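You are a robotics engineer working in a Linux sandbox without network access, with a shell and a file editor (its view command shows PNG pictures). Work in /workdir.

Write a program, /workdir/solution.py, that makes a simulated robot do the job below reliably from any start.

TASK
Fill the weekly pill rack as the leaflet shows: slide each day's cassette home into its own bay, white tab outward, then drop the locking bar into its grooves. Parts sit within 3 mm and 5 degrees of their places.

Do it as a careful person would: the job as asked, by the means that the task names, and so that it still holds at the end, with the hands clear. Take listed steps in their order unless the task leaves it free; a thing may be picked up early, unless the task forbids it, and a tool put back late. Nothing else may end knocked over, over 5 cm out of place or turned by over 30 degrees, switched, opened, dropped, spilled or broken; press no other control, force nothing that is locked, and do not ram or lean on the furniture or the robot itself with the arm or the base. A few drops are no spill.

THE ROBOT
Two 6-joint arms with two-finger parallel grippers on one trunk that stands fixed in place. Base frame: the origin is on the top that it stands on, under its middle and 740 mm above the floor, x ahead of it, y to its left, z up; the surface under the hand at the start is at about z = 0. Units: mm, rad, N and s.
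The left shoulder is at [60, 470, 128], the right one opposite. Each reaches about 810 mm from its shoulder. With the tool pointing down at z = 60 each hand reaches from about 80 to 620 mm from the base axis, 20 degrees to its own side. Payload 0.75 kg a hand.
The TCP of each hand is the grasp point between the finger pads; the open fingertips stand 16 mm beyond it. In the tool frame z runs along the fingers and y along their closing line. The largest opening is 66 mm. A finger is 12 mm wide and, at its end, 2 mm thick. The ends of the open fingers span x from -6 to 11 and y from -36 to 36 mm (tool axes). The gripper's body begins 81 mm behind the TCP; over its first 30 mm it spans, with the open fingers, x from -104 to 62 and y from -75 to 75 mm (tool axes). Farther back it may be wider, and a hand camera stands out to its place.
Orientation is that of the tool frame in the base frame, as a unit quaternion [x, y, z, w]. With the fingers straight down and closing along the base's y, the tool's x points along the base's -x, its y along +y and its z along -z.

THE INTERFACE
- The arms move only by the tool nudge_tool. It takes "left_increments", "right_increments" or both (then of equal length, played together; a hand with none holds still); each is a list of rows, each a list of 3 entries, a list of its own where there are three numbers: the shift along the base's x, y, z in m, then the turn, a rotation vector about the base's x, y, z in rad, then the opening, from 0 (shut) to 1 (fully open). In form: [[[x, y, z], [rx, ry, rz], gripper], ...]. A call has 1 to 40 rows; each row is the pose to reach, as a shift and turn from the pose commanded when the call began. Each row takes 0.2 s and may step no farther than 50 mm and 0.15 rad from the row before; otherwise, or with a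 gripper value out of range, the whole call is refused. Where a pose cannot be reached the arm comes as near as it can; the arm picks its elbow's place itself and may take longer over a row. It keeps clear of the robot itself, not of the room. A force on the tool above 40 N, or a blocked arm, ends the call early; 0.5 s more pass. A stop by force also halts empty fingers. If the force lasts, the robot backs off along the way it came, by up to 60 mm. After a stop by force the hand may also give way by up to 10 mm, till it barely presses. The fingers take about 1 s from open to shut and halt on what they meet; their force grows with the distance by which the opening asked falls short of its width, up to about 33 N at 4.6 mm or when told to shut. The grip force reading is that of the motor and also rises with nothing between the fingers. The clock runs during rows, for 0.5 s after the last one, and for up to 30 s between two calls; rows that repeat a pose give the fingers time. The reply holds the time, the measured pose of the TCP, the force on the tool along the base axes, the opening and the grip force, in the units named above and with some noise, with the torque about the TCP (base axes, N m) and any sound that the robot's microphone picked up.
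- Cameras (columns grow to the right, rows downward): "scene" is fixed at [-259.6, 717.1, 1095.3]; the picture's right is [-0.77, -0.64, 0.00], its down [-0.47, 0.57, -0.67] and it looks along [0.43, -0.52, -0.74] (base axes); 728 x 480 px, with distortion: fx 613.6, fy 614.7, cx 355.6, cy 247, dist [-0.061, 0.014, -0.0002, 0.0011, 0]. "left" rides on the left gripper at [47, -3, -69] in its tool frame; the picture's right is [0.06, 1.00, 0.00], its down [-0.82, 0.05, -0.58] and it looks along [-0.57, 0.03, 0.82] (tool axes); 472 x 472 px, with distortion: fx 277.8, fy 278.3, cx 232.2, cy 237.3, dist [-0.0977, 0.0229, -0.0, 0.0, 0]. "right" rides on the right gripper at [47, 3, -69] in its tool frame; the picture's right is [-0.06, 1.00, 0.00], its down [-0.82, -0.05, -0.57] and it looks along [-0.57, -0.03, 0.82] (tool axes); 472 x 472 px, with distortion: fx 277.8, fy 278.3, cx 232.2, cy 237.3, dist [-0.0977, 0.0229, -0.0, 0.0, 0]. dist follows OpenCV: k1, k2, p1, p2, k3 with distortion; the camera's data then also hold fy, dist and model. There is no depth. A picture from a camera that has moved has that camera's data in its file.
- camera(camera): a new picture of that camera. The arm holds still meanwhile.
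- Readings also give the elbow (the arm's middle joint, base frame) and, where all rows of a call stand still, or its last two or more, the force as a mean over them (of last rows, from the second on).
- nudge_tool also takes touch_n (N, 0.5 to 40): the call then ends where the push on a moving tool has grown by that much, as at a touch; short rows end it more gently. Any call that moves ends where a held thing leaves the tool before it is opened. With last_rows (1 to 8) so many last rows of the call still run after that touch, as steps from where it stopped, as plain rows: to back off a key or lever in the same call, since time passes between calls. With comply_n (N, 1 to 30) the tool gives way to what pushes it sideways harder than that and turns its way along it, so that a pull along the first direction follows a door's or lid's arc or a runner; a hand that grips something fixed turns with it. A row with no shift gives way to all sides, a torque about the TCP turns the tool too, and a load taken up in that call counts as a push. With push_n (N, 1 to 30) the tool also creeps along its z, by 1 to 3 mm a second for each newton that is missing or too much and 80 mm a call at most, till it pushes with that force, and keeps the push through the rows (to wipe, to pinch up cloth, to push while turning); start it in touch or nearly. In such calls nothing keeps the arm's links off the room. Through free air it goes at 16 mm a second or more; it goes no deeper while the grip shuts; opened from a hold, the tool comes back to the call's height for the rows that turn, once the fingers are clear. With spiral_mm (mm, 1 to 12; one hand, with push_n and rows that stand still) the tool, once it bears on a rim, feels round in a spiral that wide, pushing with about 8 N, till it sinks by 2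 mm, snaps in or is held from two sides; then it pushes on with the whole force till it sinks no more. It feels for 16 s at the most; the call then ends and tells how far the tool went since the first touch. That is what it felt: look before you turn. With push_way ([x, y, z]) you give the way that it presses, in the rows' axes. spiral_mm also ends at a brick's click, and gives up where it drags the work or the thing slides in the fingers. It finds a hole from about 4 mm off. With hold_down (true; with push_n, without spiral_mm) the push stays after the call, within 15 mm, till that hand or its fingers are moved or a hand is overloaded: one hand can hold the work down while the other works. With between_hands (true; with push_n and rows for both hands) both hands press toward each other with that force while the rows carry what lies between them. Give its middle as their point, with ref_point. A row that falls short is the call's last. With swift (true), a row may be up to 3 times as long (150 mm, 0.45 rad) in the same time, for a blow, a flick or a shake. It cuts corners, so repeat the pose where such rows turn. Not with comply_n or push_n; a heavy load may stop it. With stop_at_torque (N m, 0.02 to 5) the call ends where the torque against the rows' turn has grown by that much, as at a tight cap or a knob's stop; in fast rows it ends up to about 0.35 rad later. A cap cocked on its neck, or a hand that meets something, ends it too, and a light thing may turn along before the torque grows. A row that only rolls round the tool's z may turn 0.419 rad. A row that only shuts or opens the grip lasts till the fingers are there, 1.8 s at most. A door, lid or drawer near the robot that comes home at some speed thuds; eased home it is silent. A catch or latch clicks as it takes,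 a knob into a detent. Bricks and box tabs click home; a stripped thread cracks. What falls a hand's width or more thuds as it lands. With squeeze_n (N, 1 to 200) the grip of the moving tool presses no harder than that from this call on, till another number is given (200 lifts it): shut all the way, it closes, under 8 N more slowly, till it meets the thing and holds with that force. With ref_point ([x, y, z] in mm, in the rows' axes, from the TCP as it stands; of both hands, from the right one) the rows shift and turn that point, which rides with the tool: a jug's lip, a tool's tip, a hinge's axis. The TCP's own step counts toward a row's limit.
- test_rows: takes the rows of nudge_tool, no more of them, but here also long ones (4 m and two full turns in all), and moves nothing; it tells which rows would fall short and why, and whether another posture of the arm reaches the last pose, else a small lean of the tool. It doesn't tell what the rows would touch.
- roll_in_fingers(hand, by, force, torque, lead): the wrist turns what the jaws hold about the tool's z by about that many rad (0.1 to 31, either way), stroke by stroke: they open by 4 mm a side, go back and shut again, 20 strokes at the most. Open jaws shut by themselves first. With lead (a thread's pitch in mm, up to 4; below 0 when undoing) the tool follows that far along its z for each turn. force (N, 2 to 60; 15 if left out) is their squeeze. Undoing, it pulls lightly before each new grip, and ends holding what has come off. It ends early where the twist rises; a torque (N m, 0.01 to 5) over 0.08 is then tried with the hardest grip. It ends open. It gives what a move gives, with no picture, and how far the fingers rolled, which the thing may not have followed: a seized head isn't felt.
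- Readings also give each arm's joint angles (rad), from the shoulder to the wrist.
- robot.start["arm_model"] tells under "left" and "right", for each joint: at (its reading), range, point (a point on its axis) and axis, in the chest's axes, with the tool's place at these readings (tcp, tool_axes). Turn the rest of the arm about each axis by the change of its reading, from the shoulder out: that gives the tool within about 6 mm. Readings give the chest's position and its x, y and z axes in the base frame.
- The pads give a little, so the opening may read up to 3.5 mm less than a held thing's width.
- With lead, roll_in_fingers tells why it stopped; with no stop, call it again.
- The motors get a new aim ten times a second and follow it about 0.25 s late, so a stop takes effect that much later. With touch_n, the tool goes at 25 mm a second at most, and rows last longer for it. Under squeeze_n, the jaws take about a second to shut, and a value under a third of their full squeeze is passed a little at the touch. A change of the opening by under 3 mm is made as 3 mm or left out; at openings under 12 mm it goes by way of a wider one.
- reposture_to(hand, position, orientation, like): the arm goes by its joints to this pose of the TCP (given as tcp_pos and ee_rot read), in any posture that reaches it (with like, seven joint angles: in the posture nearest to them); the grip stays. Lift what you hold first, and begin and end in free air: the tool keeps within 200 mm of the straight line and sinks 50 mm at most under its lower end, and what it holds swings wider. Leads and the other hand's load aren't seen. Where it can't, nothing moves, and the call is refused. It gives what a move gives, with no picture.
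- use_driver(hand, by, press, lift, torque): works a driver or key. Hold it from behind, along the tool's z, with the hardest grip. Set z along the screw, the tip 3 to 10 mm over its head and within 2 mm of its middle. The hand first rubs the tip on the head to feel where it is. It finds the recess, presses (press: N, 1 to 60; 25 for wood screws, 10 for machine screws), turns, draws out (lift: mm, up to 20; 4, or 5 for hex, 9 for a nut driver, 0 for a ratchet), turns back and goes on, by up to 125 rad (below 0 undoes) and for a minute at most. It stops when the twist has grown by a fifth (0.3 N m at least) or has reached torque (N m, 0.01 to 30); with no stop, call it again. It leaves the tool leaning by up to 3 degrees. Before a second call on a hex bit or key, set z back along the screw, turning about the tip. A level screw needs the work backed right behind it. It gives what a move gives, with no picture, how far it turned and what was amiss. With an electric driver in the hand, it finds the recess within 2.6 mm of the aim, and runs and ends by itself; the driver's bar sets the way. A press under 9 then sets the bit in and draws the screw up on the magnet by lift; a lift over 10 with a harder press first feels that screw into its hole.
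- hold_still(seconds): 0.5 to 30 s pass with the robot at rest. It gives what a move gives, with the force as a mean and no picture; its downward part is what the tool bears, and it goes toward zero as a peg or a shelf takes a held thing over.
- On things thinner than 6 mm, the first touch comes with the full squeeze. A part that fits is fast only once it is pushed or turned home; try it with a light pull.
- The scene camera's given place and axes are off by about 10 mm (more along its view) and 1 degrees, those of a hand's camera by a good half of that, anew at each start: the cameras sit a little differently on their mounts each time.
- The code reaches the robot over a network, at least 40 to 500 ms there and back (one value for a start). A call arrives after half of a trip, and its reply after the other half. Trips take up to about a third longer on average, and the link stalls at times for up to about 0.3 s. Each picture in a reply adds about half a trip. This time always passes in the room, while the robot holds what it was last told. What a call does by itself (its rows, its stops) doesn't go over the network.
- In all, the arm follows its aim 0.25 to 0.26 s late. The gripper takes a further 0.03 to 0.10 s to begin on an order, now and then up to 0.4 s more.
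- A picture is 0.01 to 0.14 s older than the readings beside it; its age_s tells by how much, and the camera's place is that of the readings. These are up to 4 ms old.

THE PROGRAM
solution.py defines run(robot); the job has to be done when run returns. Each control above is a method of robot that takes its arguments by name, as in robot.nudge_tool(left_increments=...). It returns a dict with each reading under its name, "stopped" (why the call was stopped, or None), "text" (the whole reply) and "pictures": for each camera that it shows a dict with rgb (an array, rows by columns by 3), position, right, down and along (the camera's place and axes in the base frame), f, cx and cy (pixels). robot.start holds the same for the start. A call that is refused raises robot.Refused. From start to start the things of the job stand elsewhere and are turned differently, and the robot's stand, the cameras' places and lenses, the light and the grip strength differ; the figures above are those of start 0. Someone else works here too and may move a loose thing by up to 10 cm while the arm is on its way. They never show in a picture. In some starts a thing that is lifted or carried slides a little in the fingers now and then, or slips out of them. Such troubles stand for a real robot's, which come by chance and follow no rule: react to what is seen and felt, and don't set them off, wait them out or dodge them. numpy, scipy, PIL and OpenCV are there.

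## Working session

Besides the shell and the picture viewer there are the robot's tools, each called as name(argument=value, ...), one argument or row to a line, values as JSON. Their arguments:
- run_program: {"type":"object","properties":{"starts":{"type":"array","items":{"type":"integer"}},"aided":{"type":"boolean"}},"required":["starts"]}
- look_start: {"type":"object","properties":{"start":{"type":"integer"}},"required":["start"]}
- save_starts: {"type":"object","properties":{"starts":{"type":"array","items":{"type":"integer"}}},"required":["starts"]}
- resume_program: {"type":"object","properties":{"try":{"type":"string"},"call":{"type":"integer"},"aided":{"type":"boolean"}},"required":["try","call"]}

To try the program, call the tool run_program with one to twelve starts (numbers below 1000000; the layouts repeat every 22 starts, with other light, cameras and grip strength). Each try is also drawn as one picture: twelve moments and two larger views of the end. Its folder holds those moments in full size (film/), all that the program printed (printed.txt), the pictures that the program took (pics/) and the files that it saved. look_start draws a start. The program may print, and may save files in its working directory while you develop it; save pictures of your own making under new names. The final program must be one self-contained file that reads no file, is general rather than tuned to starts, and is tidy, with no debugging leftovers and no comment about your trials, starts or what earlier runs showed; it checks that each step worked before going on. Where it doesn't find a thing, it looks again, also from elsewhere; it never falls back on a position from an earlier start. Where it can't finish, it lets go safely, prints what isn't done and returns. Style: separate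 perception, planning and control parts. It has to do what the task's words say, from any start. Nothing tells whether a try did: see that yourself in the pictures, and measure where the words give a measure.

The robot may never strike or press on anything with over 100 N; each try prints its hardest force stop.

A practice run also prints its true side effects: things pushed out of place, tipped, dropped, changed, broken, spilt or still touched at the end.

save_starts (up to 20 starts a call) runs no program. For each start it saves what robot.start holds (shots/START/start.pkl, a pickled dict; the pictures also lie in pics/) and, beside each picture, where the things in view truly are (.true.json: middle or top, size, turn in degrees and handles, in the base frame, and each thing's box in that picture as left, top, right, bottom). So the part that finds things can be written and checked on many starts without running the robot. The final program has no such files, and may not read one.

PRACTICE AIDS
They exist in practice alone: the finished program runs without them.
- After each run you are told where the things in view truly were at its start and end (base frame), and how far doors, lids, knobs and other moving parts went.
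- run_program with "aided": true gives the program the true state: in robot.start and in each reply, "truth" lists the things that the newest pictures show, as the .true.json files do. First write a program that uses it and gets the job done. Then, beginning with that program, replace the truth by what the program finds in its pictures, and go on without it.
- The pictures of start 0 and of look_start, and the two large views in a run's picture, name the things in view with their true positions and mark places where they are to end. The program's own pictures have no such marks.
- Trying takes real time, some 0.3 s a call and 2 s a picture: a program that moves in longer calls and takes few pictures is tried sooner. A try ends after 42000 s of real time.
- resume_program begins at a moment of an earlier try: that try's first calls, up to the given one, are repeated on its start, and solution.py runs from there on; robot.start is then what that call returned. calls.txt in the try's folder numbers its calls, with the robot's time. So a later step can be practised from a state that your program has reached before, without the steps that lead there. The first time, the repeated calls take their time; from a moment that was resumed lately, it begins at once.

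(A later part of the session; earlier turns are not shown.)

View /workdir/v/a.png

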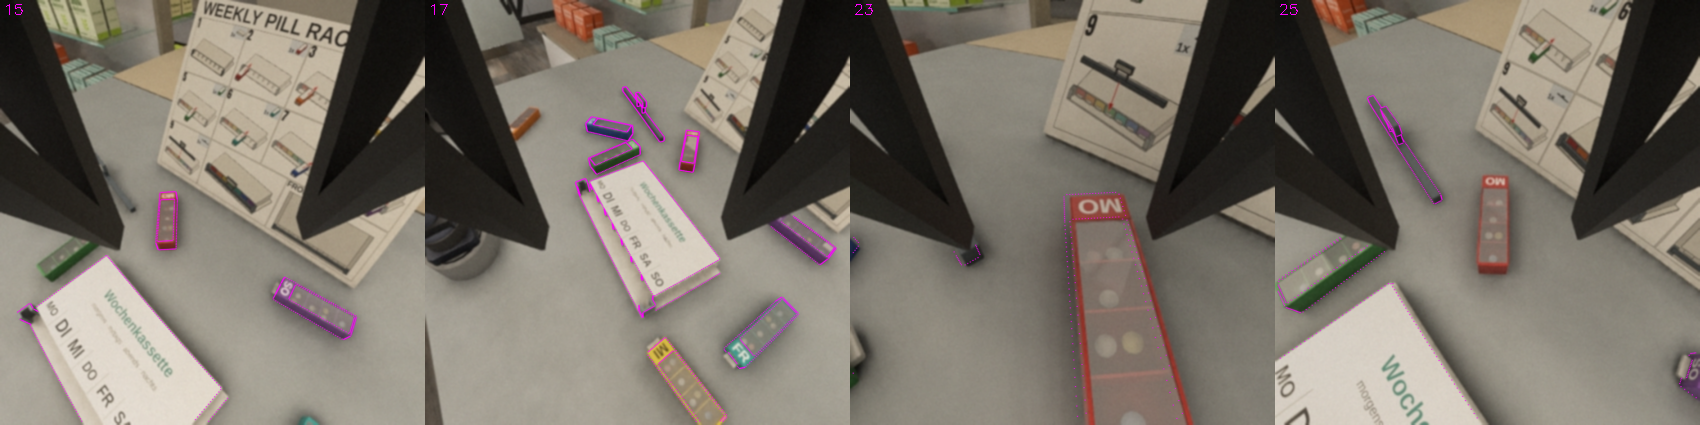

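```bash
cd /workdir && wc -l src/* && cat src/00_head.py src/10_robot.py
```

```text
  139 src/00_head.py
  115 src/10_robot.py
  220 src/20_models.in
  260 src/30_fit.py
  118 src/40_find.py
  110 src/50_map.py
  118 src/55_watch.py
  241 src/60_plan.py
  108 src/70_control.py
  304 src/80_task.py
 1733 total
"""Fill the weekly pill rack: seven cassettes into their bays, then the locking bar.

Parts, in this order: geometry, robot model, object models, perception, map,
planning, control, task.  Units are mm and rad.  Poses are 4 x 4 matrices; small
motions are 6-vectors (shift, rotation vector).
"""
import base64
import copy
import functools
import itertools
import zlib
from dataclasses import dataclass

import cv2
import numpy as np
from scipy.spatial.transform import Rotation

HANDS = ("right", "left")
DAYS = ("Monday", "Tuesday", "Wednesday", "Thursday", "Friday", "Saturday", "Sunday")
RACK, BAR, LEAFLET = "rack", "locking bar", "leaflet"


class Trouble(Exception):
    """A step did not work out."""


# ======================================================================================
# Geometry
# ======================================================================================

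X, Y, Z = np.eye(3)


def pose(rotation=np.eye(3), position=(0, 0, 0)):
    matrix = np.eye(4)
    matrix[:3, :3], matrix[:3, 3] = rotation, position
    return matrix


def shift(x=0.0, y=0.0, z=0.0):
    return pose(position=(x, y, z))


def turn(axis, angle):
    """Pose turned about coordinate axis 0, 1 or 2."""
    matrix = np.eye(4)
    i, j = (axis + 1) % 3, (axis + 2) % 3
    matrix[i, i] = matrix[j, j] = np.cos(angle)
    matrix[j, i], matrix[i, j] = np.sin(angle), -np.sin(angle)
    return matrix


def flat_pose(x, y, yaw):
    return shift(x, y) @ turn(2, yaw)


def yaw_of(matrix):
    """Yaw of a thing, taken from its y axis, which stays level when a cassette rolls over."""
    return np.arctan2(-matrix[0, 1], matrix[1, 1])


def inverse(matrix):
    return pose(matrix[:3, :3].T, -matrix[:3, :3].T @ matrix[:3, 3])


def apply(matrix, points):
    return np.asarray(points) @ matrix[:3, :3].T + matrix[:3, 3]


def from_motion(motion):
    return pose(Rotation.from_rotvec(motion[3:]).as_matrix(), motion[:3])


def to_motion(matrix):
    return np.r_[matrix[:3, 3], Rotation.from_matrix(matrix[:3, :3]).as_rotvec()]


def adjoint(matrix):
    """Carries small motions from a pose's own frame into its parent's."""
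    rotation = matrix[:3, :3]
    lever = np.cross(matrix[:3, 3], rotation.T).T
    return np.block([[rotation, lever], [np.zeros((3, 3)), rotation]])


def separation(first, second):
    """How far two poses are apart: distance and angle."""
    return np.linalg.norm(to_motion(inverse(first) @ second).reshape(2, 3), axis=1)


def blend(start, end, part):
    swing = Rotation.from_matrix(end[:3, :3] @ start[:3, :3].T).as_rotvec()
    return pose(Rotation.from_rotvec(part * swing).as_matrix() @ start[:3, :3],
                start[:3, 3] + part * (end[:3, 3] - start[:3, 3]))


def spread(mm, rad):
    """Covariance of a pose that is uncertain alike in all directions."""
    return np.diag([mm] * 3 + [rad] * 3) ** 2


def carried(covariance, matrix):
    """A covariance in a pose's own frame, expressed in its parent's."""
    return adjoint(matrix) @ covariance @ adjoint(matrix).T


def box(xs, ys, zs):
    """Lower and upper corner of a box."""
    return np.sort(np.array([xs, ys, zs], float).T, axis=0)


def grown(boxes, margin):
    return np.asarray(boxes) + margin * np.array([[-1.0], [1.0]])


def box_distance(points, corners):
    """Signed distance of points from a box."""
    gap = np.maximum(corners[..., 0, :] - points, points - corners[..., 1, :])
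    return np.linalg.norm(np.maximum(gap, 0), axis=-1) + np.minimum(gap.max(-1), 0)


def box_points(corners, step):
    """A grid of points on the faces of a box."""
    axes = [np.linspace(a, b, int(np.ceil((b - a) / step)) + 1) for a, b in corners.T]
    points = np.stack(np.meshgrid(*axes), -1).reshape(-1, 3)
    return points[box_distance(points, corners) > -1e-6]


def behind_boxes(points, eye, boxes):
    """Which points are hidden from the eye by one of the boxes."""
    way = eye - points
    way[np.abs(way) < 1e-9] = 1e-9
    hidden = np.zeros(len(points), bool)
    for low, high in boxes:
        a, b = (low - points) / way, (high - points) / way
        enter, leave = np.minimum(a, b).max(1), np.maximum(a, b).min(1)
        hidden |= (leave > np.maximum(enter, 0)) & (enter < 1)
    return hidden


# ======================================================================================
# Robot model
# ======================================================================================

FULL_OPENING = 66.0
FINGERTIP = np.array([4.0, 0.0, 16.0])  # middle of the fingers' ends, in the tool frame
# One finger's outline as its camera sees it, with y counted from the finger's pad.
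FINGER_OUTLINE = np.array([[-24.6, 6.49, -50.0], [-1.0, -0.11, 14.9], [8.92, 0.27, 15.95],
                           [15.8, 17.14, -20.0]])
FINGER_ROOT = np.array([[27.5, 0.0, -43.0], [27.5, 40.0, -43.0]])
FINGERS_DOWN = pose(np.diag([-1.0, 1.0, -1.0]))


def tool_pose(position, heading, pitch=0.0):
    """Fingers down, camera looking along the heading; a positive pitch points them ahead."""
    return shift(*position) @ turn(2, heading) @ turn(1, -pitch) @ FINGERS_DOWN


def six_joints(values):
    """The readings list seven joints, of which the third is fixed."""
    return np.delete(np.array(values, float), 2, axis=0)


class Kinematics:
    """An arm as built: waist, shoulder, elbow and a wrist whose three axes meet."""

    def __init__(self, start, hand):
        model = start["arm_model"][hand]
        points, axes, angles = (six_joints(model[key]) for key in ("point", "axis", "at"))
        self.limits = six_joints(model["range"])
        self.shoulder = points[1] + start["chest position"]
        self.sign = np.sign(axes[0, 2])
        upper = points[2] - points[1]
        self.upper = np.linalg.norm(upper)
        self.fore = np.linalg.norm(points[4] - points[2])
        self.hand = np.linalg.norm(model["tcp"] - points[4])
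        self.kink = np.arctan2(upper @ np.cross(axes[1], Z), upper[2]) - angles[1]

    def chain(self, q):
        """The tool's pose, and each joint's point and axis."""
        frame = shift(*self.shoulder) @ turn(2, self.sign * q[0])
        elbow = apply(frame @ turn(1, q[1] + self.kink), self.upper * Z)
        forearm = pose(frame[:3, :3], elbow) @ turn(1, q[1] + q[2] - np.pi / 2)
        wrist = forearm @ shift(self.fore) @ turn(0, self.sign * q[3])
        hand = wrist @ turn(1, q[4]) @ turn(0, self.sign * q[5])
        points = [self.shoulder, self.shoulder, elbow] + [wrist[:3, 3]] * 3
        axes = [self.sign * Z, frame[:3, 1], frame[:3, 1], self.sign * forearm[:3, 0],
                wrist[:3, 1], self.sign * hand[:3, 0]]
        return hand @ shift(self.hand) @ turn(1, np.pi / 2), np.array(points), np.array(axes)

    def forward(self, q):
        return self.chain(q)[0]

    def backward(self, tool):
        """Joint angles, elbow up, for a tool pose; None if the arm is too short."""
        wrist = tool[:3, 3] - self.hand * tool[:3, 2] - self.shoulder
        reach, a, b = np.linalg.norm(wrist), self.upper, self.fore
        if not abs(a - b) < reach < a + b:
            return None
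        bearing = np.arctan2(wrist[1], wrist[0])
        lean = np.arccos(wrist[2] / reach) - np.arccos((a * a + reach**2 - b * b) / (2 * a * reach))
        bend = np.arccos((reach**2 - a * a - b * b) / (2 * a * b))
        forearm = turn(2, bearing) @ turn(1, lean + bend - np.pi / 2)
        m = forearm.T @ tool @ turn(1, -np.pi / 2)
        return np.array([self.sign * bearing, lean - self.kink, bend + self.kink,
                         self.sign * np.arctan2(m[1, 0], -m[2, 0]),
                         np.arccos(np.clip(m[0, 0], -1, 1)),
                         self.sign * np.arctan2(m[0, 1], m[0, 2])])


class ArmModel:
    """Where the tool and its camera truly are at given joint readings.

    The 18 errors are the joints' zero offsets, the base's pose and the camera's mount.
    """

    ERROR_SIZES = np.array([0.02, 0.015, 0.015, 0.035, 0.04, 0.035]
                           + [3.0] * 3 + [0.007] * 3 + [4.0] * 3 + [0.009] * 3)

    def __init__(self, start, hand):
        self.built = Kinematics(start, hand)
        tool = self.built.forward(six_joints(start[f"{hand}_joint angles"]))
        self.given_mount = inverse(tool) @ given_camera_pose(start["pictures"][hand])
        self.foot = shift(*self.built.shoulder[:2])
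        self.set_errors(np.zeros(18))

    def set_errors(self, errors):
        self.errors = errors
        self.base = self.foot @ from_motion(errors[6:12]) @ inverse(self.foot)
        self.mount = self.given_mount @ from_motion(errors[12:])

    def tool(self, joints):
        return self.base @ self.built.forward(joints + self.errors[:6])

    def camera(self, joints):
        return self.tool(joints) @ self.mount

    def joints(self, tool):
        angles = self.built.backward(inverse(self.base) @ tool)
        return None if angles is None else angles - self.errors[:6]

    def camera_sensitivity(self, joints):
        """The camera's pose, and how it moves in its own frame with each error."""
        tool, points, axes = self.built.chain(joints + self.errors[:6])
        into_camera = adjoint(inverse(tool @ self.mount))
        by_joint = into_camera @ np.c_[np.cross(points, axes), axes].T
        return (self.base @ tool @ self.mount,
                np.c_[by_joint, into_camera @ adjoint(self.foot), np.eye(6)])


def given_camera_pose(picture):
    axes = np.c_[picture["right"], picture["down"], picture["along"]]
    return pose(Rotation.from_matrix(axes).as_matrix(), picture["position"])
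```

```bash
cd /workdir && cut -c1-220 src/20_models.in && cat src/30_fit.py
```

```text
# ======================================================================================
# Object models
#
# Every thing has its origin on the table under its middle.  In the rack, y runs into
# the bays and x from Monday to Sunday; in a cassette, y runs from the tab to the nose.
# ======================================================================================

BAY_PITCH, RACK_TOP, FLOOR, CEILING = 32.0, 32.0, 5.0, 29.4
APRON_EDGE, MOUTH, RACK_BACK = -65.8, -42.1, 65.5
RACK_HALF, COVER_HALF = 124.5, 113.2
POST_INSIDE, POST_FRONT, POST_BACK, POST_TOP = 114.0, -64.4, -45.6, 31.3
GROOVE, GROOVE_HALF, GROOVE_END = -55.0, 5.4, 122.0

CASSETTE_HALF, CASSETTE_TOP, RIM = 14.1, 22.0, 1.9
TAB_END, TAIL, LABEL_END, NOSE = -55.0, -47.8, -30.4, 55.0
TAB_HALF, TAB_LOW, TAB_TOP = 9.0, 2.0, 6.0
HOME = 8.0  # a cassette's origin along the bay when it is pushed home
HUES = dict(zip(DAYS, np.radians([2, 26, 48, 123, 180, 224, 273])))

BAR_HALF, ROD_HALF, ROD_TOP = 121.0, 5.1, 11.3
SIGN_HALF, SIGN_THICK, SIGN_LOW, SIGN_TOP = 23.6, 4.1, 28.7, 43.3

LEAFLET_HALF, LEAFLET_TOP, LEAFLET_FRONT, LEAFLET_LEAN = 210.0, 265.0, -98.0, np.radians(30)

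# What is printed on the rack's cover and on the leaflet: packed bits, column by column.
COVER_BITS = (
@PRINT@)
LEAFLET_BITS = (
@LEAFLET@)


def bay_x(day):
    return (DAYS.index(day) - 3) * BAY_PITCH


class Pattern:
    """A flat image on a thing, centred on the origin of `frame`, with rows along its y."""

    def __init__(self, frame, width, height, step):
        self.frame, self.step = frame, step
        self.half = np.array([width, height]) / 2
        self.x, self.y = np.meshgrid(*(np.arange(step / 2 - h, h, step) for h in self.half))
        self.image = np.zeros(self.x.shape, np.float32)

    def unpack(self, text):
        bits = np.unpackbits(np.frombuffer(zlib.decompress(base64.b64decode(text)), np.uint8))
        self.image[:] = bits[:self.image.size].reshape(self.image.T.shape).T

    def coarse(self, step):
        size = tuple(np.round(2 * self.half / step).astype(int))
        return cv2.GaussianBlur(cv2.resize(self.image, size, interpolation=cv2.INTER_AREA),
                                (0, 0), 1.0)


def cover_print():
    """How dark the ink is on the rack's cover, from 0 to 1."""
    ink = Pattern(shift(0, 12, RACK_TOP), 228, 110, 0.25)
    ink.unpack(COVER_BITS)
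    ink.image[ink.y > -12] *= 0.75
    lines = (np.abs(ink.x % BAY_PITCH - BAY_PITCH / 2) < 0.25) & (np.abs(ink.x) < 100)
    ink.image[lines & (np.abs(ink.y + 38.1) < 13.5)] = 0.36
    ink.image = cv2.GaussianBlur(ink.image, (0, 0), 0.8)
    return ink


def leaflet_print():
    face = shift(0, LEAFLET_FRONT, 6) @ turn(0, np.pi / 2 - LEAFLET_LEAN) @ shift(0, 148)
    ink = Pattern(face, 2 * LEAFLET_HALF, 296, 2.0)
    ink.unpack(LEAFLET_BITS)
    for x in (-200, -100, 0, 100, 200):
        ink.image[(np.abs(ink.x - x) < 1.5) & (ink.y > -53) & (ink.y < 121)] += 0.2
    for y in (-140, -54, 34, 120):
        ink.image[(np.abs(ink.y - y) < 1.5) & (np.abs(ink.x) < 201)] += 0.2
    return ink


def strip_pattern(frame, width, height, border):
    """A plain rectangle on empty ground."""
    strip = Pattern(frame, width + 2 * border, height + 2 * border, 1.0)
    strip.image[(np.abs(strip.x) < width / 2) & (np.abs(strip.y) < height / 2)] = 1
    return strip


class Shape:
    """A thing's solid boxes, and sample points on the edges that show in pictures."""

    def __init__(self, pattern=None, printed=False):
        self.pattern, self.printed = pattern, printed
        self.boxes = np.zeros((0, 2, 3))
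        self.points, self.along, self.rising = np.zeros((3, 0, 3))
        self.faces = np.zeros((0, 2, 3))

    def add_box(self, corners):
        self.boxes = np.r_[self.boxes, [corners]]

    def skin(self):
        return np.concatenate([box_points(corners, 12) for corners in self.boxes])

    def add_edge(self, start, end, rising, faces=np.zeros((2, 3)), step=3.0):
        """`rising` points to the side with the higher picture value (zero if unknown).

        An edge with two face normals counts only while it lies on the silhouette.
        """
        start, end = np.array(start, float), np.array(end, float)
        length = np.linalg.norm(end - start)
        count = max(2, int(length / (step if length > 40 else step / 2)))
        inset = min(1.5 / length, 0.25)
        parts = np.linspace(inset, 1 - inset, count)[:, None]
        self.points = np.r_[self.points, start + parts * (end - start)]
        self.along = np.r_[self.along, [(end - start) / length] * count]
        self.rising = np.r_[self.rising, [rising] * count]
        self.faces = np.r_[self.faces, [faces] * count]

    def add_silhouette(self, corners, outward):
        """A box with its outline; `outward` is +1 if it is darker than what is around it."""
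        self.add_box(corners)
        for axis, sides in itertools.product(range(3), itertools.product((0, 1), repeat=2)):
            ends, faces = corners.copy(), np.zeros((2, 3))
            for k, (other, side) in enumerate(zip(((axis + 1) % 3, (axis + 2) % 3), sides)):
                ends[:, other], faces[k, other] = corners[side, other], 2 * side - 1
            self.add_edge(*ends, outward * faces.sum(0), faces)

    def add_frame(self, corners, outward):
        """A flat rectangle on a face, given as a box without thickness."""
        flat = [k for k in range(3) if corners[1, k] > corners[0, k]]
        for axis, side in itertools.product(flat, (0, 1)):
            ends = corners.copy()
            ends[:, axis] = corners[side, axis]
            self.add_edge(*ends, outward * (2 * side - 1) * np.eye(3)[axis])


def rack_shape():
    shape = Shape(cover_print(), printed=True)
    w, c = RACK_HALF, COVER_HALF
    shape.add_box(box((-w, w), (APRON_EDGE, RACK_BACK), (0, FLOOR)))
    shape.add_box(box((-c, c), (MOUTH, RACK_BACK), (CEILING, RACK_TOP)))
    shape.add_box(box((-c, c), (RACK_BACK - 2, RACK_BACK), (FLOOR, RACK_TOP)))
    shape.add_edge((-c, RACK_BACK, RACK_TOP), (c, RACK_BACK, RACK_TOP), -Y)
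    shape.add_edge((-c, MOUTH, CEILING), (c, MOUTH, CEILING), Z)
    shape.add_edge((-w, APRON_EDGE, FLOOR), (w, APRON_EDGE, FLOOR), Y + Z)
    for x in (np.arange(8) - 3.5) * BAY_PITCH:
        shape.add_box(box((x - 0.9, x + 0.9), (MOUTH, RACK_BACK), (FLOOR, CEILING)))
        for s in (-1, 1):
            if abs(x + s) < c - 1:
                face = x + 0.9 * s
                shape.add_edge((face, MOUTH, FLOOR + 6), (face, MOUTH, CEILING - 1), -s * X)
    for s in (-1, 1):
        shape.add_edge((s * c, MOUTH, RACK_TOP), (s * c, RACK_BACK, RACK_TOP), -s * X)
        shape.add_edge((s * w, POST_BACK, FLOOR), (s * w, RACK_BACK, FLOOR), -s * X)
        add_post(shape, s)
    return shape


def add_post(shape, s):
    """The grey post on side s with its groove for the bar."""
    inner, outer, end = s * POST_INSIDE, s * RACK_HALF, s * GROOVE_END
    front, back = GROOVE - GROOVE_HALF, GROOVE + GROOVE_HALF
    height = (FLOOR, POST_TOP)
    shape.add_box(box((inner, outer), (POST_FRONT, front), height))
    shape.add_box(box((inner, outer), (back, POST_BACK), height))
    shape.add_box(box((end, outer), (POST_FRONT, POST_BACK), height))
    for x, y, rising in ((inner, POST_FRONT, -s * X), (outer, POST_FRONT, s * X),
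                         (inner, POST_BACK, -s * X)):
        shape.add_edge((x, y, FLOOR), (x, y, POST_TOP), rising)
    shape.add_edge((inner, POST_FRONT, FLOOR), (outer, POST_FRONT, FLOOR), -Y)
    shape.add_edge((inner, POST_BACK, POST_TOP), (outer, POST_BACK, POST_TOP), Y)
    shape.add_edge((outer, POST_FRONT, POST_TOP), (outer, POST_BACK, POST_TOP), s * X)


def cassette_shape():
    """Its edges are those of the coloured body, seen in the day's colour."""
    h = CASSETTE_HALF
    shape = Shape(strip_pattern(shift(0, (TAIL + NOSE) / 2, CASSETTE_TOP / 2), 34, 106, 10))
    shape.add_silhouette(box((-h, h), (TAIL, NOSE), (0, CASSETTE_TOP)), -1)
    shape.add_frame(box((RIM - h, h - RIM), (LABEL_END, NOSE - RIM), [CASSETTE_TOP] * 2), 1)
    shape.add_box(box((-TAB_HALF, TAB_HALF), (TAB_END, TAIL), (TAB_LOW, TAB_TOP)))
    shape.add_edge((-TAB_HALF, TAIL, TAB_TOP), (TAB_HALF, TAIL, TAB_TOP), Z)
    return shape


def bar_shape():
    """A rod that bears a sign on two legs; the sign has a white label on both faces."""
    shape = Shape(strip_pattern(shift(0, 0, ROD_TOP / 2), 2 * BAR_HALF, 13, 14))
    shape.add_silhouette(box((-BAR_HALF, BAR_HALF), (-ROD_HALF, ROD_HALF), (0.6, ROD_TOP)), 1)
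    shape.add_silhouette(box((-SIGN_HALF, SIGN_HALF), (-SIGN_THICK, SIGN_THICK),
                             (SIGN_LOW, SIGN_TOP)), 1)
    for s in (-1, 1):
        shape.add_silhouette(box((s * 14.7, s * 17.6), (-3.5, 3.5), (ROD_TOP, SIGN_LOW)), 1)
        shape.add_frame(box((-21.2, 21.2), [s * SIGN_THICK] * 2, (29.2, 41.7)), -1)
    return shape


def leaflet_shape():
    """The sheet on its stand, as a flight of steps."""
    shape = Shape(leaflet_print(), printed=True)
    for low in np.arange(0, LEAFLET_TOP, 19):
        front = LEAFLET_FRONT + low * np.tan(LEAFLET_LEAN)
        shape.add_box(box((-LEAFLET_HALF, LEAFLET_HALF), (front, -LEAFLET_FRONT), (low, low + 19)))
    return shape


def finger_outline(opening, side):
    return (FINGER_OUTLINE + (0, opening / 2, 0)) * (1, side, 1)


def finger_shape(opening):
    shape = Shape()
    for side in (-1, 1):
        root, far, near, flank = finger_outline(opening, side)
        shape.add_edge(root, far, -side * Y, step=2.0)
        shape.add_edge(far, near, -side * Y, step=2.0)
        shape.add_edge(near, flank, X + Z, step=2.0)
    return shape


SHAPES = {RACK: rack_shape(), LEAFLET: leaflet_shape(), BAR: bar_shape(),
          **dict.fromkeys(DAYS, cassette_shape())}


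# ======================================================================================
# Perception: fitting a shape to a picture of a hand camera
# ======================================================================================


def sample(image, pixels):
    if pixels.size == 0:
        return np.zeros(pixels.shape[:-1], image.dtype)
    pixels = pixels.astype(np.float32)
    return cv2.remap(image, pixels[..., 0], pixels[..., 1], cv2.INTER_LINEAR,
                     borderMode=cv2.BORDER_REPLICATE)


def square(size):
    return np.ones((size, size), np.uint8)


class Lens:
    def __init__(self, picture):
        self.size = np.array(picture["rgb"].shape[1::-1])
        self.focal = np.array([picture["f"], picture.get("fy", picture["f"])])
        self.centre = np.array([picture["cx"], picture["cy"]])
        self.k1, self.k2 = picture.get("dist", (0.0, 0.0))[:2]
        self.rays, self.fine_rays = self._ray_grid(1), self._ray_grid(2)
        self.widest = (self.rays[..., :2] ** 2).sum(-1).max()
        self.pinhole = np.c_[self.focal[0] * X, self.focal[1] * Y, np.r_[self.centre + 30, 1]]
        cells = np.dstack([*np.meshgrid(*map(np.arange, self.size + 60)), np.ones(self.size + 60)])
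        self.bent = self.project(cells @ np.linalg.inv(self.pinhole).T).astype(np.float32)

    def _stretch(self, radius2):
        return 1 + self.k1 * radius2 + self.k2 * radius2**2

    def _ray_grid(self, fineness):
        axes = [(np.arange(n * fineness) + 0.5) / fineness - 0.5 for n in self.size]
        seen = (np.stack(np.meshgrid(*axes), -1) - self.centre) / self.focal
        ray = seen
        for _ in range(10):
            ray = seen / self._stretch((ray**2).sum(-1, keepdims=True))
        return np.dstack([ray, np.ones(ray.shape[:2])]).astype(np.float32)

    def project(self, points):
        """Pixels of points in the camera's frame; those behind it land far outside."""
        ray = points[..., :2] / np.maximum(points[..., 2:], 1e-3)
        radius2 = np.minimum((ray**2).sum(-1, keepdims=True), self.widest)
        return np.clip(ray * self._stretch(radius2) * self.focal + self.centre, -1e4, 1e4)

    def straighten(self, image):
        """The image as the pinhole would show it."""
        return cv2.remap(image, self.bent, None, cv2.INTER_LINEAR)

    def inside(self, pixels, border=3):
        return ((pixels > border) & (pixels < self.size - 1 - border)).all(-1)

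    def sensitivity(self, points, directions):
        """How far points move along picture directions with a small motion of their thing."""
        pixels = self.project(points)
        by_shift = np.stack([((self.project(points + 0.01 * axis) - pixels) * directions).sum(1)
                             for axis in (X, Y, Z)], 1) / 0.01
        return np.c_[by_shift, np.cross(points, by_shift)]


class View:
    """A picture of a hand camera, with the joint readings that go with it."""

    def __init__(self, hand, lens, model, picture, opening):
        self.hand, self.lens, self.model, self.opening = hand, lens, model, opening
        self.joints = model.built.backward(given_camera_pose(picture) @ inverse(model.given_mount))
        self.rgb = cv2.GaussianBlur(picture["rgb"].astype(np.float32), (0, 0), 0.7)
        self.grey = self.rgb.mean(2)
        self.blind = self.finger_mask()
        open_rgb = self.rgb[self.blind == 0]
        self.level = np.median(open_rgb.mean(1))
        self.white = np.median(open_rgb / (open_rgb.mean(1, keepdims=True) + 1), axis=0)
        reddish = cv2.GaussianBlur(self.rgb @ np.float32([0.6, 0.3, 0.1]), (0, 0), 0.4)
        paper = cv2.morphologyEx(reddish, cv2.MORPH_CLOSE, square(17))
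        self.ink = 1 - reddish / np.maximum(paper, 20)

    def days(self):
        """For each pixel, the number of the day whose colour it has, or -1."""
        hue, saturation, value = cv2.split(cv2.cvtColor(self.rgb / self.white, cv2.COLOR_RGB2HSV))
        nearest = np.cos(np.radians(hue)[..., None] - list(HUES.values())).argmax(2)
        return np.where((saturation > 0.22) & (saturation * value > 0.1 * self.level), nearest, -1)

    @property
    def camera(self):
        return self.model.camera(self.joints)

    def finger_mask(self):
        """1 where the fingers hide the view."""
        to_camera = inverse(self.model.mount)

        def beyond(a, b, inner):
            normal = np.cross(apply(to_camera, a), apply(to_camera, b))
            normal *= np.sign(normal @ apply(to_camera, inner))
            return self.lens.rays @ normal.astype(np.float32) > 0

        mask = False
        for side in (-1, 1):
            root, far, near, flank = finger_outline(self.opening, side)
            inner = (root + far + near + flank) / 4
            wedge = beyond(far, near, inner) & beyond(near, flank, inner)
            mask |= beyond(root, far, inner) & (wedge | beyond(*FINGER_ROOT, root))
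        return cv2.dilate(mask.astype(np.uint8), square(7))

    def colour(self, hue):
        """How strongly each pixel leans toward a hue; zero for white, grey and black."""
        weights = np.cos(hue - np.radians([0, 120, 240])) / self.white
        return self.rgb @ weights.astype(np.float32)

    def channel(self, name):
        return self.colour(HUES[name]) if name in DAYS else self.grey

    def shows(self, pixels):
        return self.lens.inside(pixels) & (sample(self.blind, pixels[None])[0] == 0)


@dataclass
class Fit:
    """A thing's pose in the camera's frame, and how well the picture bears it out."""

    pose: np.ndarray
    information: np.ndarray
    seen: float = 0.0  # part of its edges that are in view
    matched: float = 0.0  # part of those that were found
    likeness: float = 0.0  # of its print, if it has one
    roughness: float = 0.2  # how far the model may be from the real thing

    def covariance(self):
        floor = carried(spread(self.roughness, self.roughness / 120), self.pose)
        return np.linalg.inv(0.1 * self.information + np.linalg.inv(spread(200, 1.0))) + floor


def covered(points, covers):
    """Which points in the camera's frame lie behind other things, given as (pose, boxes)."""
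    hidden = np.zeros(len(points), bool)
    for where, boxes in covers:
        back = inverse(where)
        hidden |= behind_boxes(apply(back, points), back[:3, 3], boxes)
    return hidden


def edges_in_view(view, shape, where, covers=()):
    """Points, pixels, picture normals and expected signs of the visible edge samples."""
    eye = inverse(where)[:3, 3]
    facing = np.einsum("nkc,nc->nk", shape.faces, eye - shape.points)
    chosen = (facing.prod(1) <= 0) & ~behind_boxes(shape.points, eye, grown(shape.boxes, -0.15))
    points = apply(where, shape.points[chosen])
    pixels = view.lens.project(points)
    along, rising = (view.lens.project(points + 0.5 * way[chosen] @ where[:3, :3].T) - pixels
                     for way in (shape.along, shape.rising))
    length = np.linalg.norm(along, axis=1)
    normals = np.c_[-along[:, 1], along[:, 0]] / (length[:, None] + 1e-9)
    signs = np.sign((rising * normals).sum(1))
    ok = view.shows(pixels) & (length > 0.08) & ~covered(points, covers)
    return points[ok], pixels[ok], normals[ok], signs[ok], ok.sum() / max(len(ok), 1)


def edge_offsets(view, image, pixels, normals, signs, reach):
    """Distance along each normal to the likeliest edge; NaN where there is none."""
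    steps = np.arange(-reach - 1, reach + 1.01, 0.5)
    line = pixels[:, None] + steps[:, None] * normals[:, None]
    aside = normals[:, None, ::-1] * (-1.2, 1.2)
    profile = sum(sample(image, line + k * aside) for k in (-1, 0, 1)) / 3
    slope = (profile[:, 2:] - profile[:, :-2]) * signs[:, None] / view.level
    before, here, after = slope[:, :-2], slope[:, 1:-1], slope[:, 2:]
    peak = (here >= before) & (here > after) & (here > 0.015)
    peak &= sample(view.blind, line[:, 2:-2]) == 0
    merit = peak * np.sqrt(np.clip(here, 0, 0.15)) * np.exp(-1.4 * (steps[2:-2] / reach) ** 2)
    best = np.arange(len(pixels)), merit.argmax(1)
    curve = np.minimum(before[best] - 2 * here[best] + after[best], -1e-9)
    offsets = steps[2:-2][best[1]] + 0.25 * (before[best] - after[best]) / curve
    return np.where(merit[best] > 0, offsets, np.nan)


def meet_plane(rays, plane):
    """Where a camera's rays meet a frame's x-y plane: the spots on it, and the rays' lengths."""
    camera = inverse(plane).astype(np.float32)
    ways = rays @ camera[:3, :3].T
    length = -camera[2, 3] / np.minimum(ways[..., 2], -1e-3)
    return ways[..., :2] * length[..., None] + camera[:2, 3], length


def print_residuals(view, ink, where, blur, covers):
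    """Compare a print with the picture: sensitivities, residuals and likeness."""
    lens, plane = view.lens, where @ ink.frame
    spots, length = meet_plane(lens.rays, plane)
    on_print = (np.abs(spots) < ink.half - 1.5).all(2) & (length > 0) & (view.blind == 0)
    on_print = cv2.erode(on_print.astype(np.uint8), square(5))
    left, top, width, height = cv2.boundingRect(on_print)
    if min(width, height) < 10:
        return None
    part = np.s_[top:top + height, left:left + width]
    spots = meet_plane(lens.fine_rays[2 * top:2 * (top + height), 2 * left:2 * (left + width)],
                       plane)[0]
    drawn = cv2.resize(sample(ink.image, (spots + ink.half) / ink.step - 0.5), (width, height),
                       interpolation=cv2.INTER_AREA)
    drawn = cv2.GaussianBlur(drawn, (0, 0), np.hypot(1.1, blur))
    usable = on_print[part].astype(np.float32)
    seen = view.ink[part] * usable
    if blur:
        seen = cv2.GaussianBlur(seen, (0, 0), blur)
    slope = np.dstack([cv2.Sobel(drawn, -1, 1, 0), cv2.Sobel(drawn, -1, 0, 1)]) / 8
    chosen = (usable > 0) & ((np.linalg.norm(slope, axis=2) > 0.012 / (1 + blur)) | (drawn > 0.1))
    points = (lens.rays[part][chosen] * length[part][chosen, None]).astype(float)
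    free = ~covered(points, covers)
    if free.sum() < 100:
        return None
    drawn, seen = (v[chosen][free] - v[chosen][free].mean() for v in (drawn, seen))
    likeness = drawn @ seen / (np.linalg.norm(drawn) * np.linalg.norm(seen) + 1e-9)
    gain = max(likeness, 0.5) * seen.std() / drawn.std() + 1e-6
    return lens.sensitivity(points[free], slope[chosen][free]), seen / gain - drawn, likeness


def fit_shape(view, shape, image, guess, uncertainty, reach=6, covers=()):
    """Refine a pose in the camera's frame from coarse to fine, starting `reach` pixels off."""
    fit = Fit(guess, np.zeros((6, 6)))
    prior = np.linalg.inv(uncertainty)
    for radius in [r for r in (28, 20, 14, 10, 8, 6, 4, 3) if r <= reach] + [2, 2, 2]:
        points, pixels, normals, signs, fit.seen = edges_in_view(view, shape, fit.pose, covers)
        terms, blur = [], (radius - 2) / 2
        if len(points) >= 8:
            offsets = edge_offsets(view, image, pixels, normals, signs, radius)
            found = ~np.isnan(offsets)
            fit.matched = np.sum(np.abs(offsets[found]) < 1.2) / len(offsets)
            terms.append((view.lens.sensitivity(points[found], normals[found]), -offsets[found],
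                          1.0, max(0.4, radius / 5)))
        printed = shape.printed and print_residuals(view, shape.pattern, fit.pose, blur, covers)
        fit.likeness = printed[2] if printed else 0.0
        if printed:
            terms.append((printed[0], printed[1], 12 * (1 + blur) ** 2, 0.15))
        if not terms:
            return Fit(guess, np.zeros((6, 6)))
        step, drift = np.zeros(6), to_motion(fit.pose @ inverse(guess))
        for _ in range(3):
            fit.information, pull = np.zeros((6, 6)), prior @ drift
            for slopes, misses, weight, scale in terms:
                weights = weight / (1 + ((misses + slopes @ step) / scale) ** 2)
                fit.information += slopes.T @ (slopes * weights[:, None])
                pull += slopes.T @ (weights * misses)
            step = -np.linalg.solve(fit.information + prior, pull)
        fit.pose = from_motion(step) @ fit.pose
    return fit


def fit_thing(view, name, guess, uncertainty, reach=6, covers=()):
    fit = fit_shape(view, SHAPES[name], view.channel(name), guess, uncertainty, reach, covers)
    fit.roughness = {RACK: 0.2, LEAFLET: 3.0}.get(name, 0.7)
    return fit


def fit_fingers(view):
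    """The tool's pose in its camera's frame, from the outline of the fingers."""
    view.blind[:] = 0
    shape, guess = finger_shape(view.opening), inverse(view.model.mount)
    starts = [shift(x, y) @ guess for x, y in itertools.product((-4, 0, 4), repeat=2)]
    fits = [fit_shape(view, shape, view.grey, start, spread(4, 0.009), 20) for start in starts]
    return max(fits, key=lambda fit: fit.matched)
```

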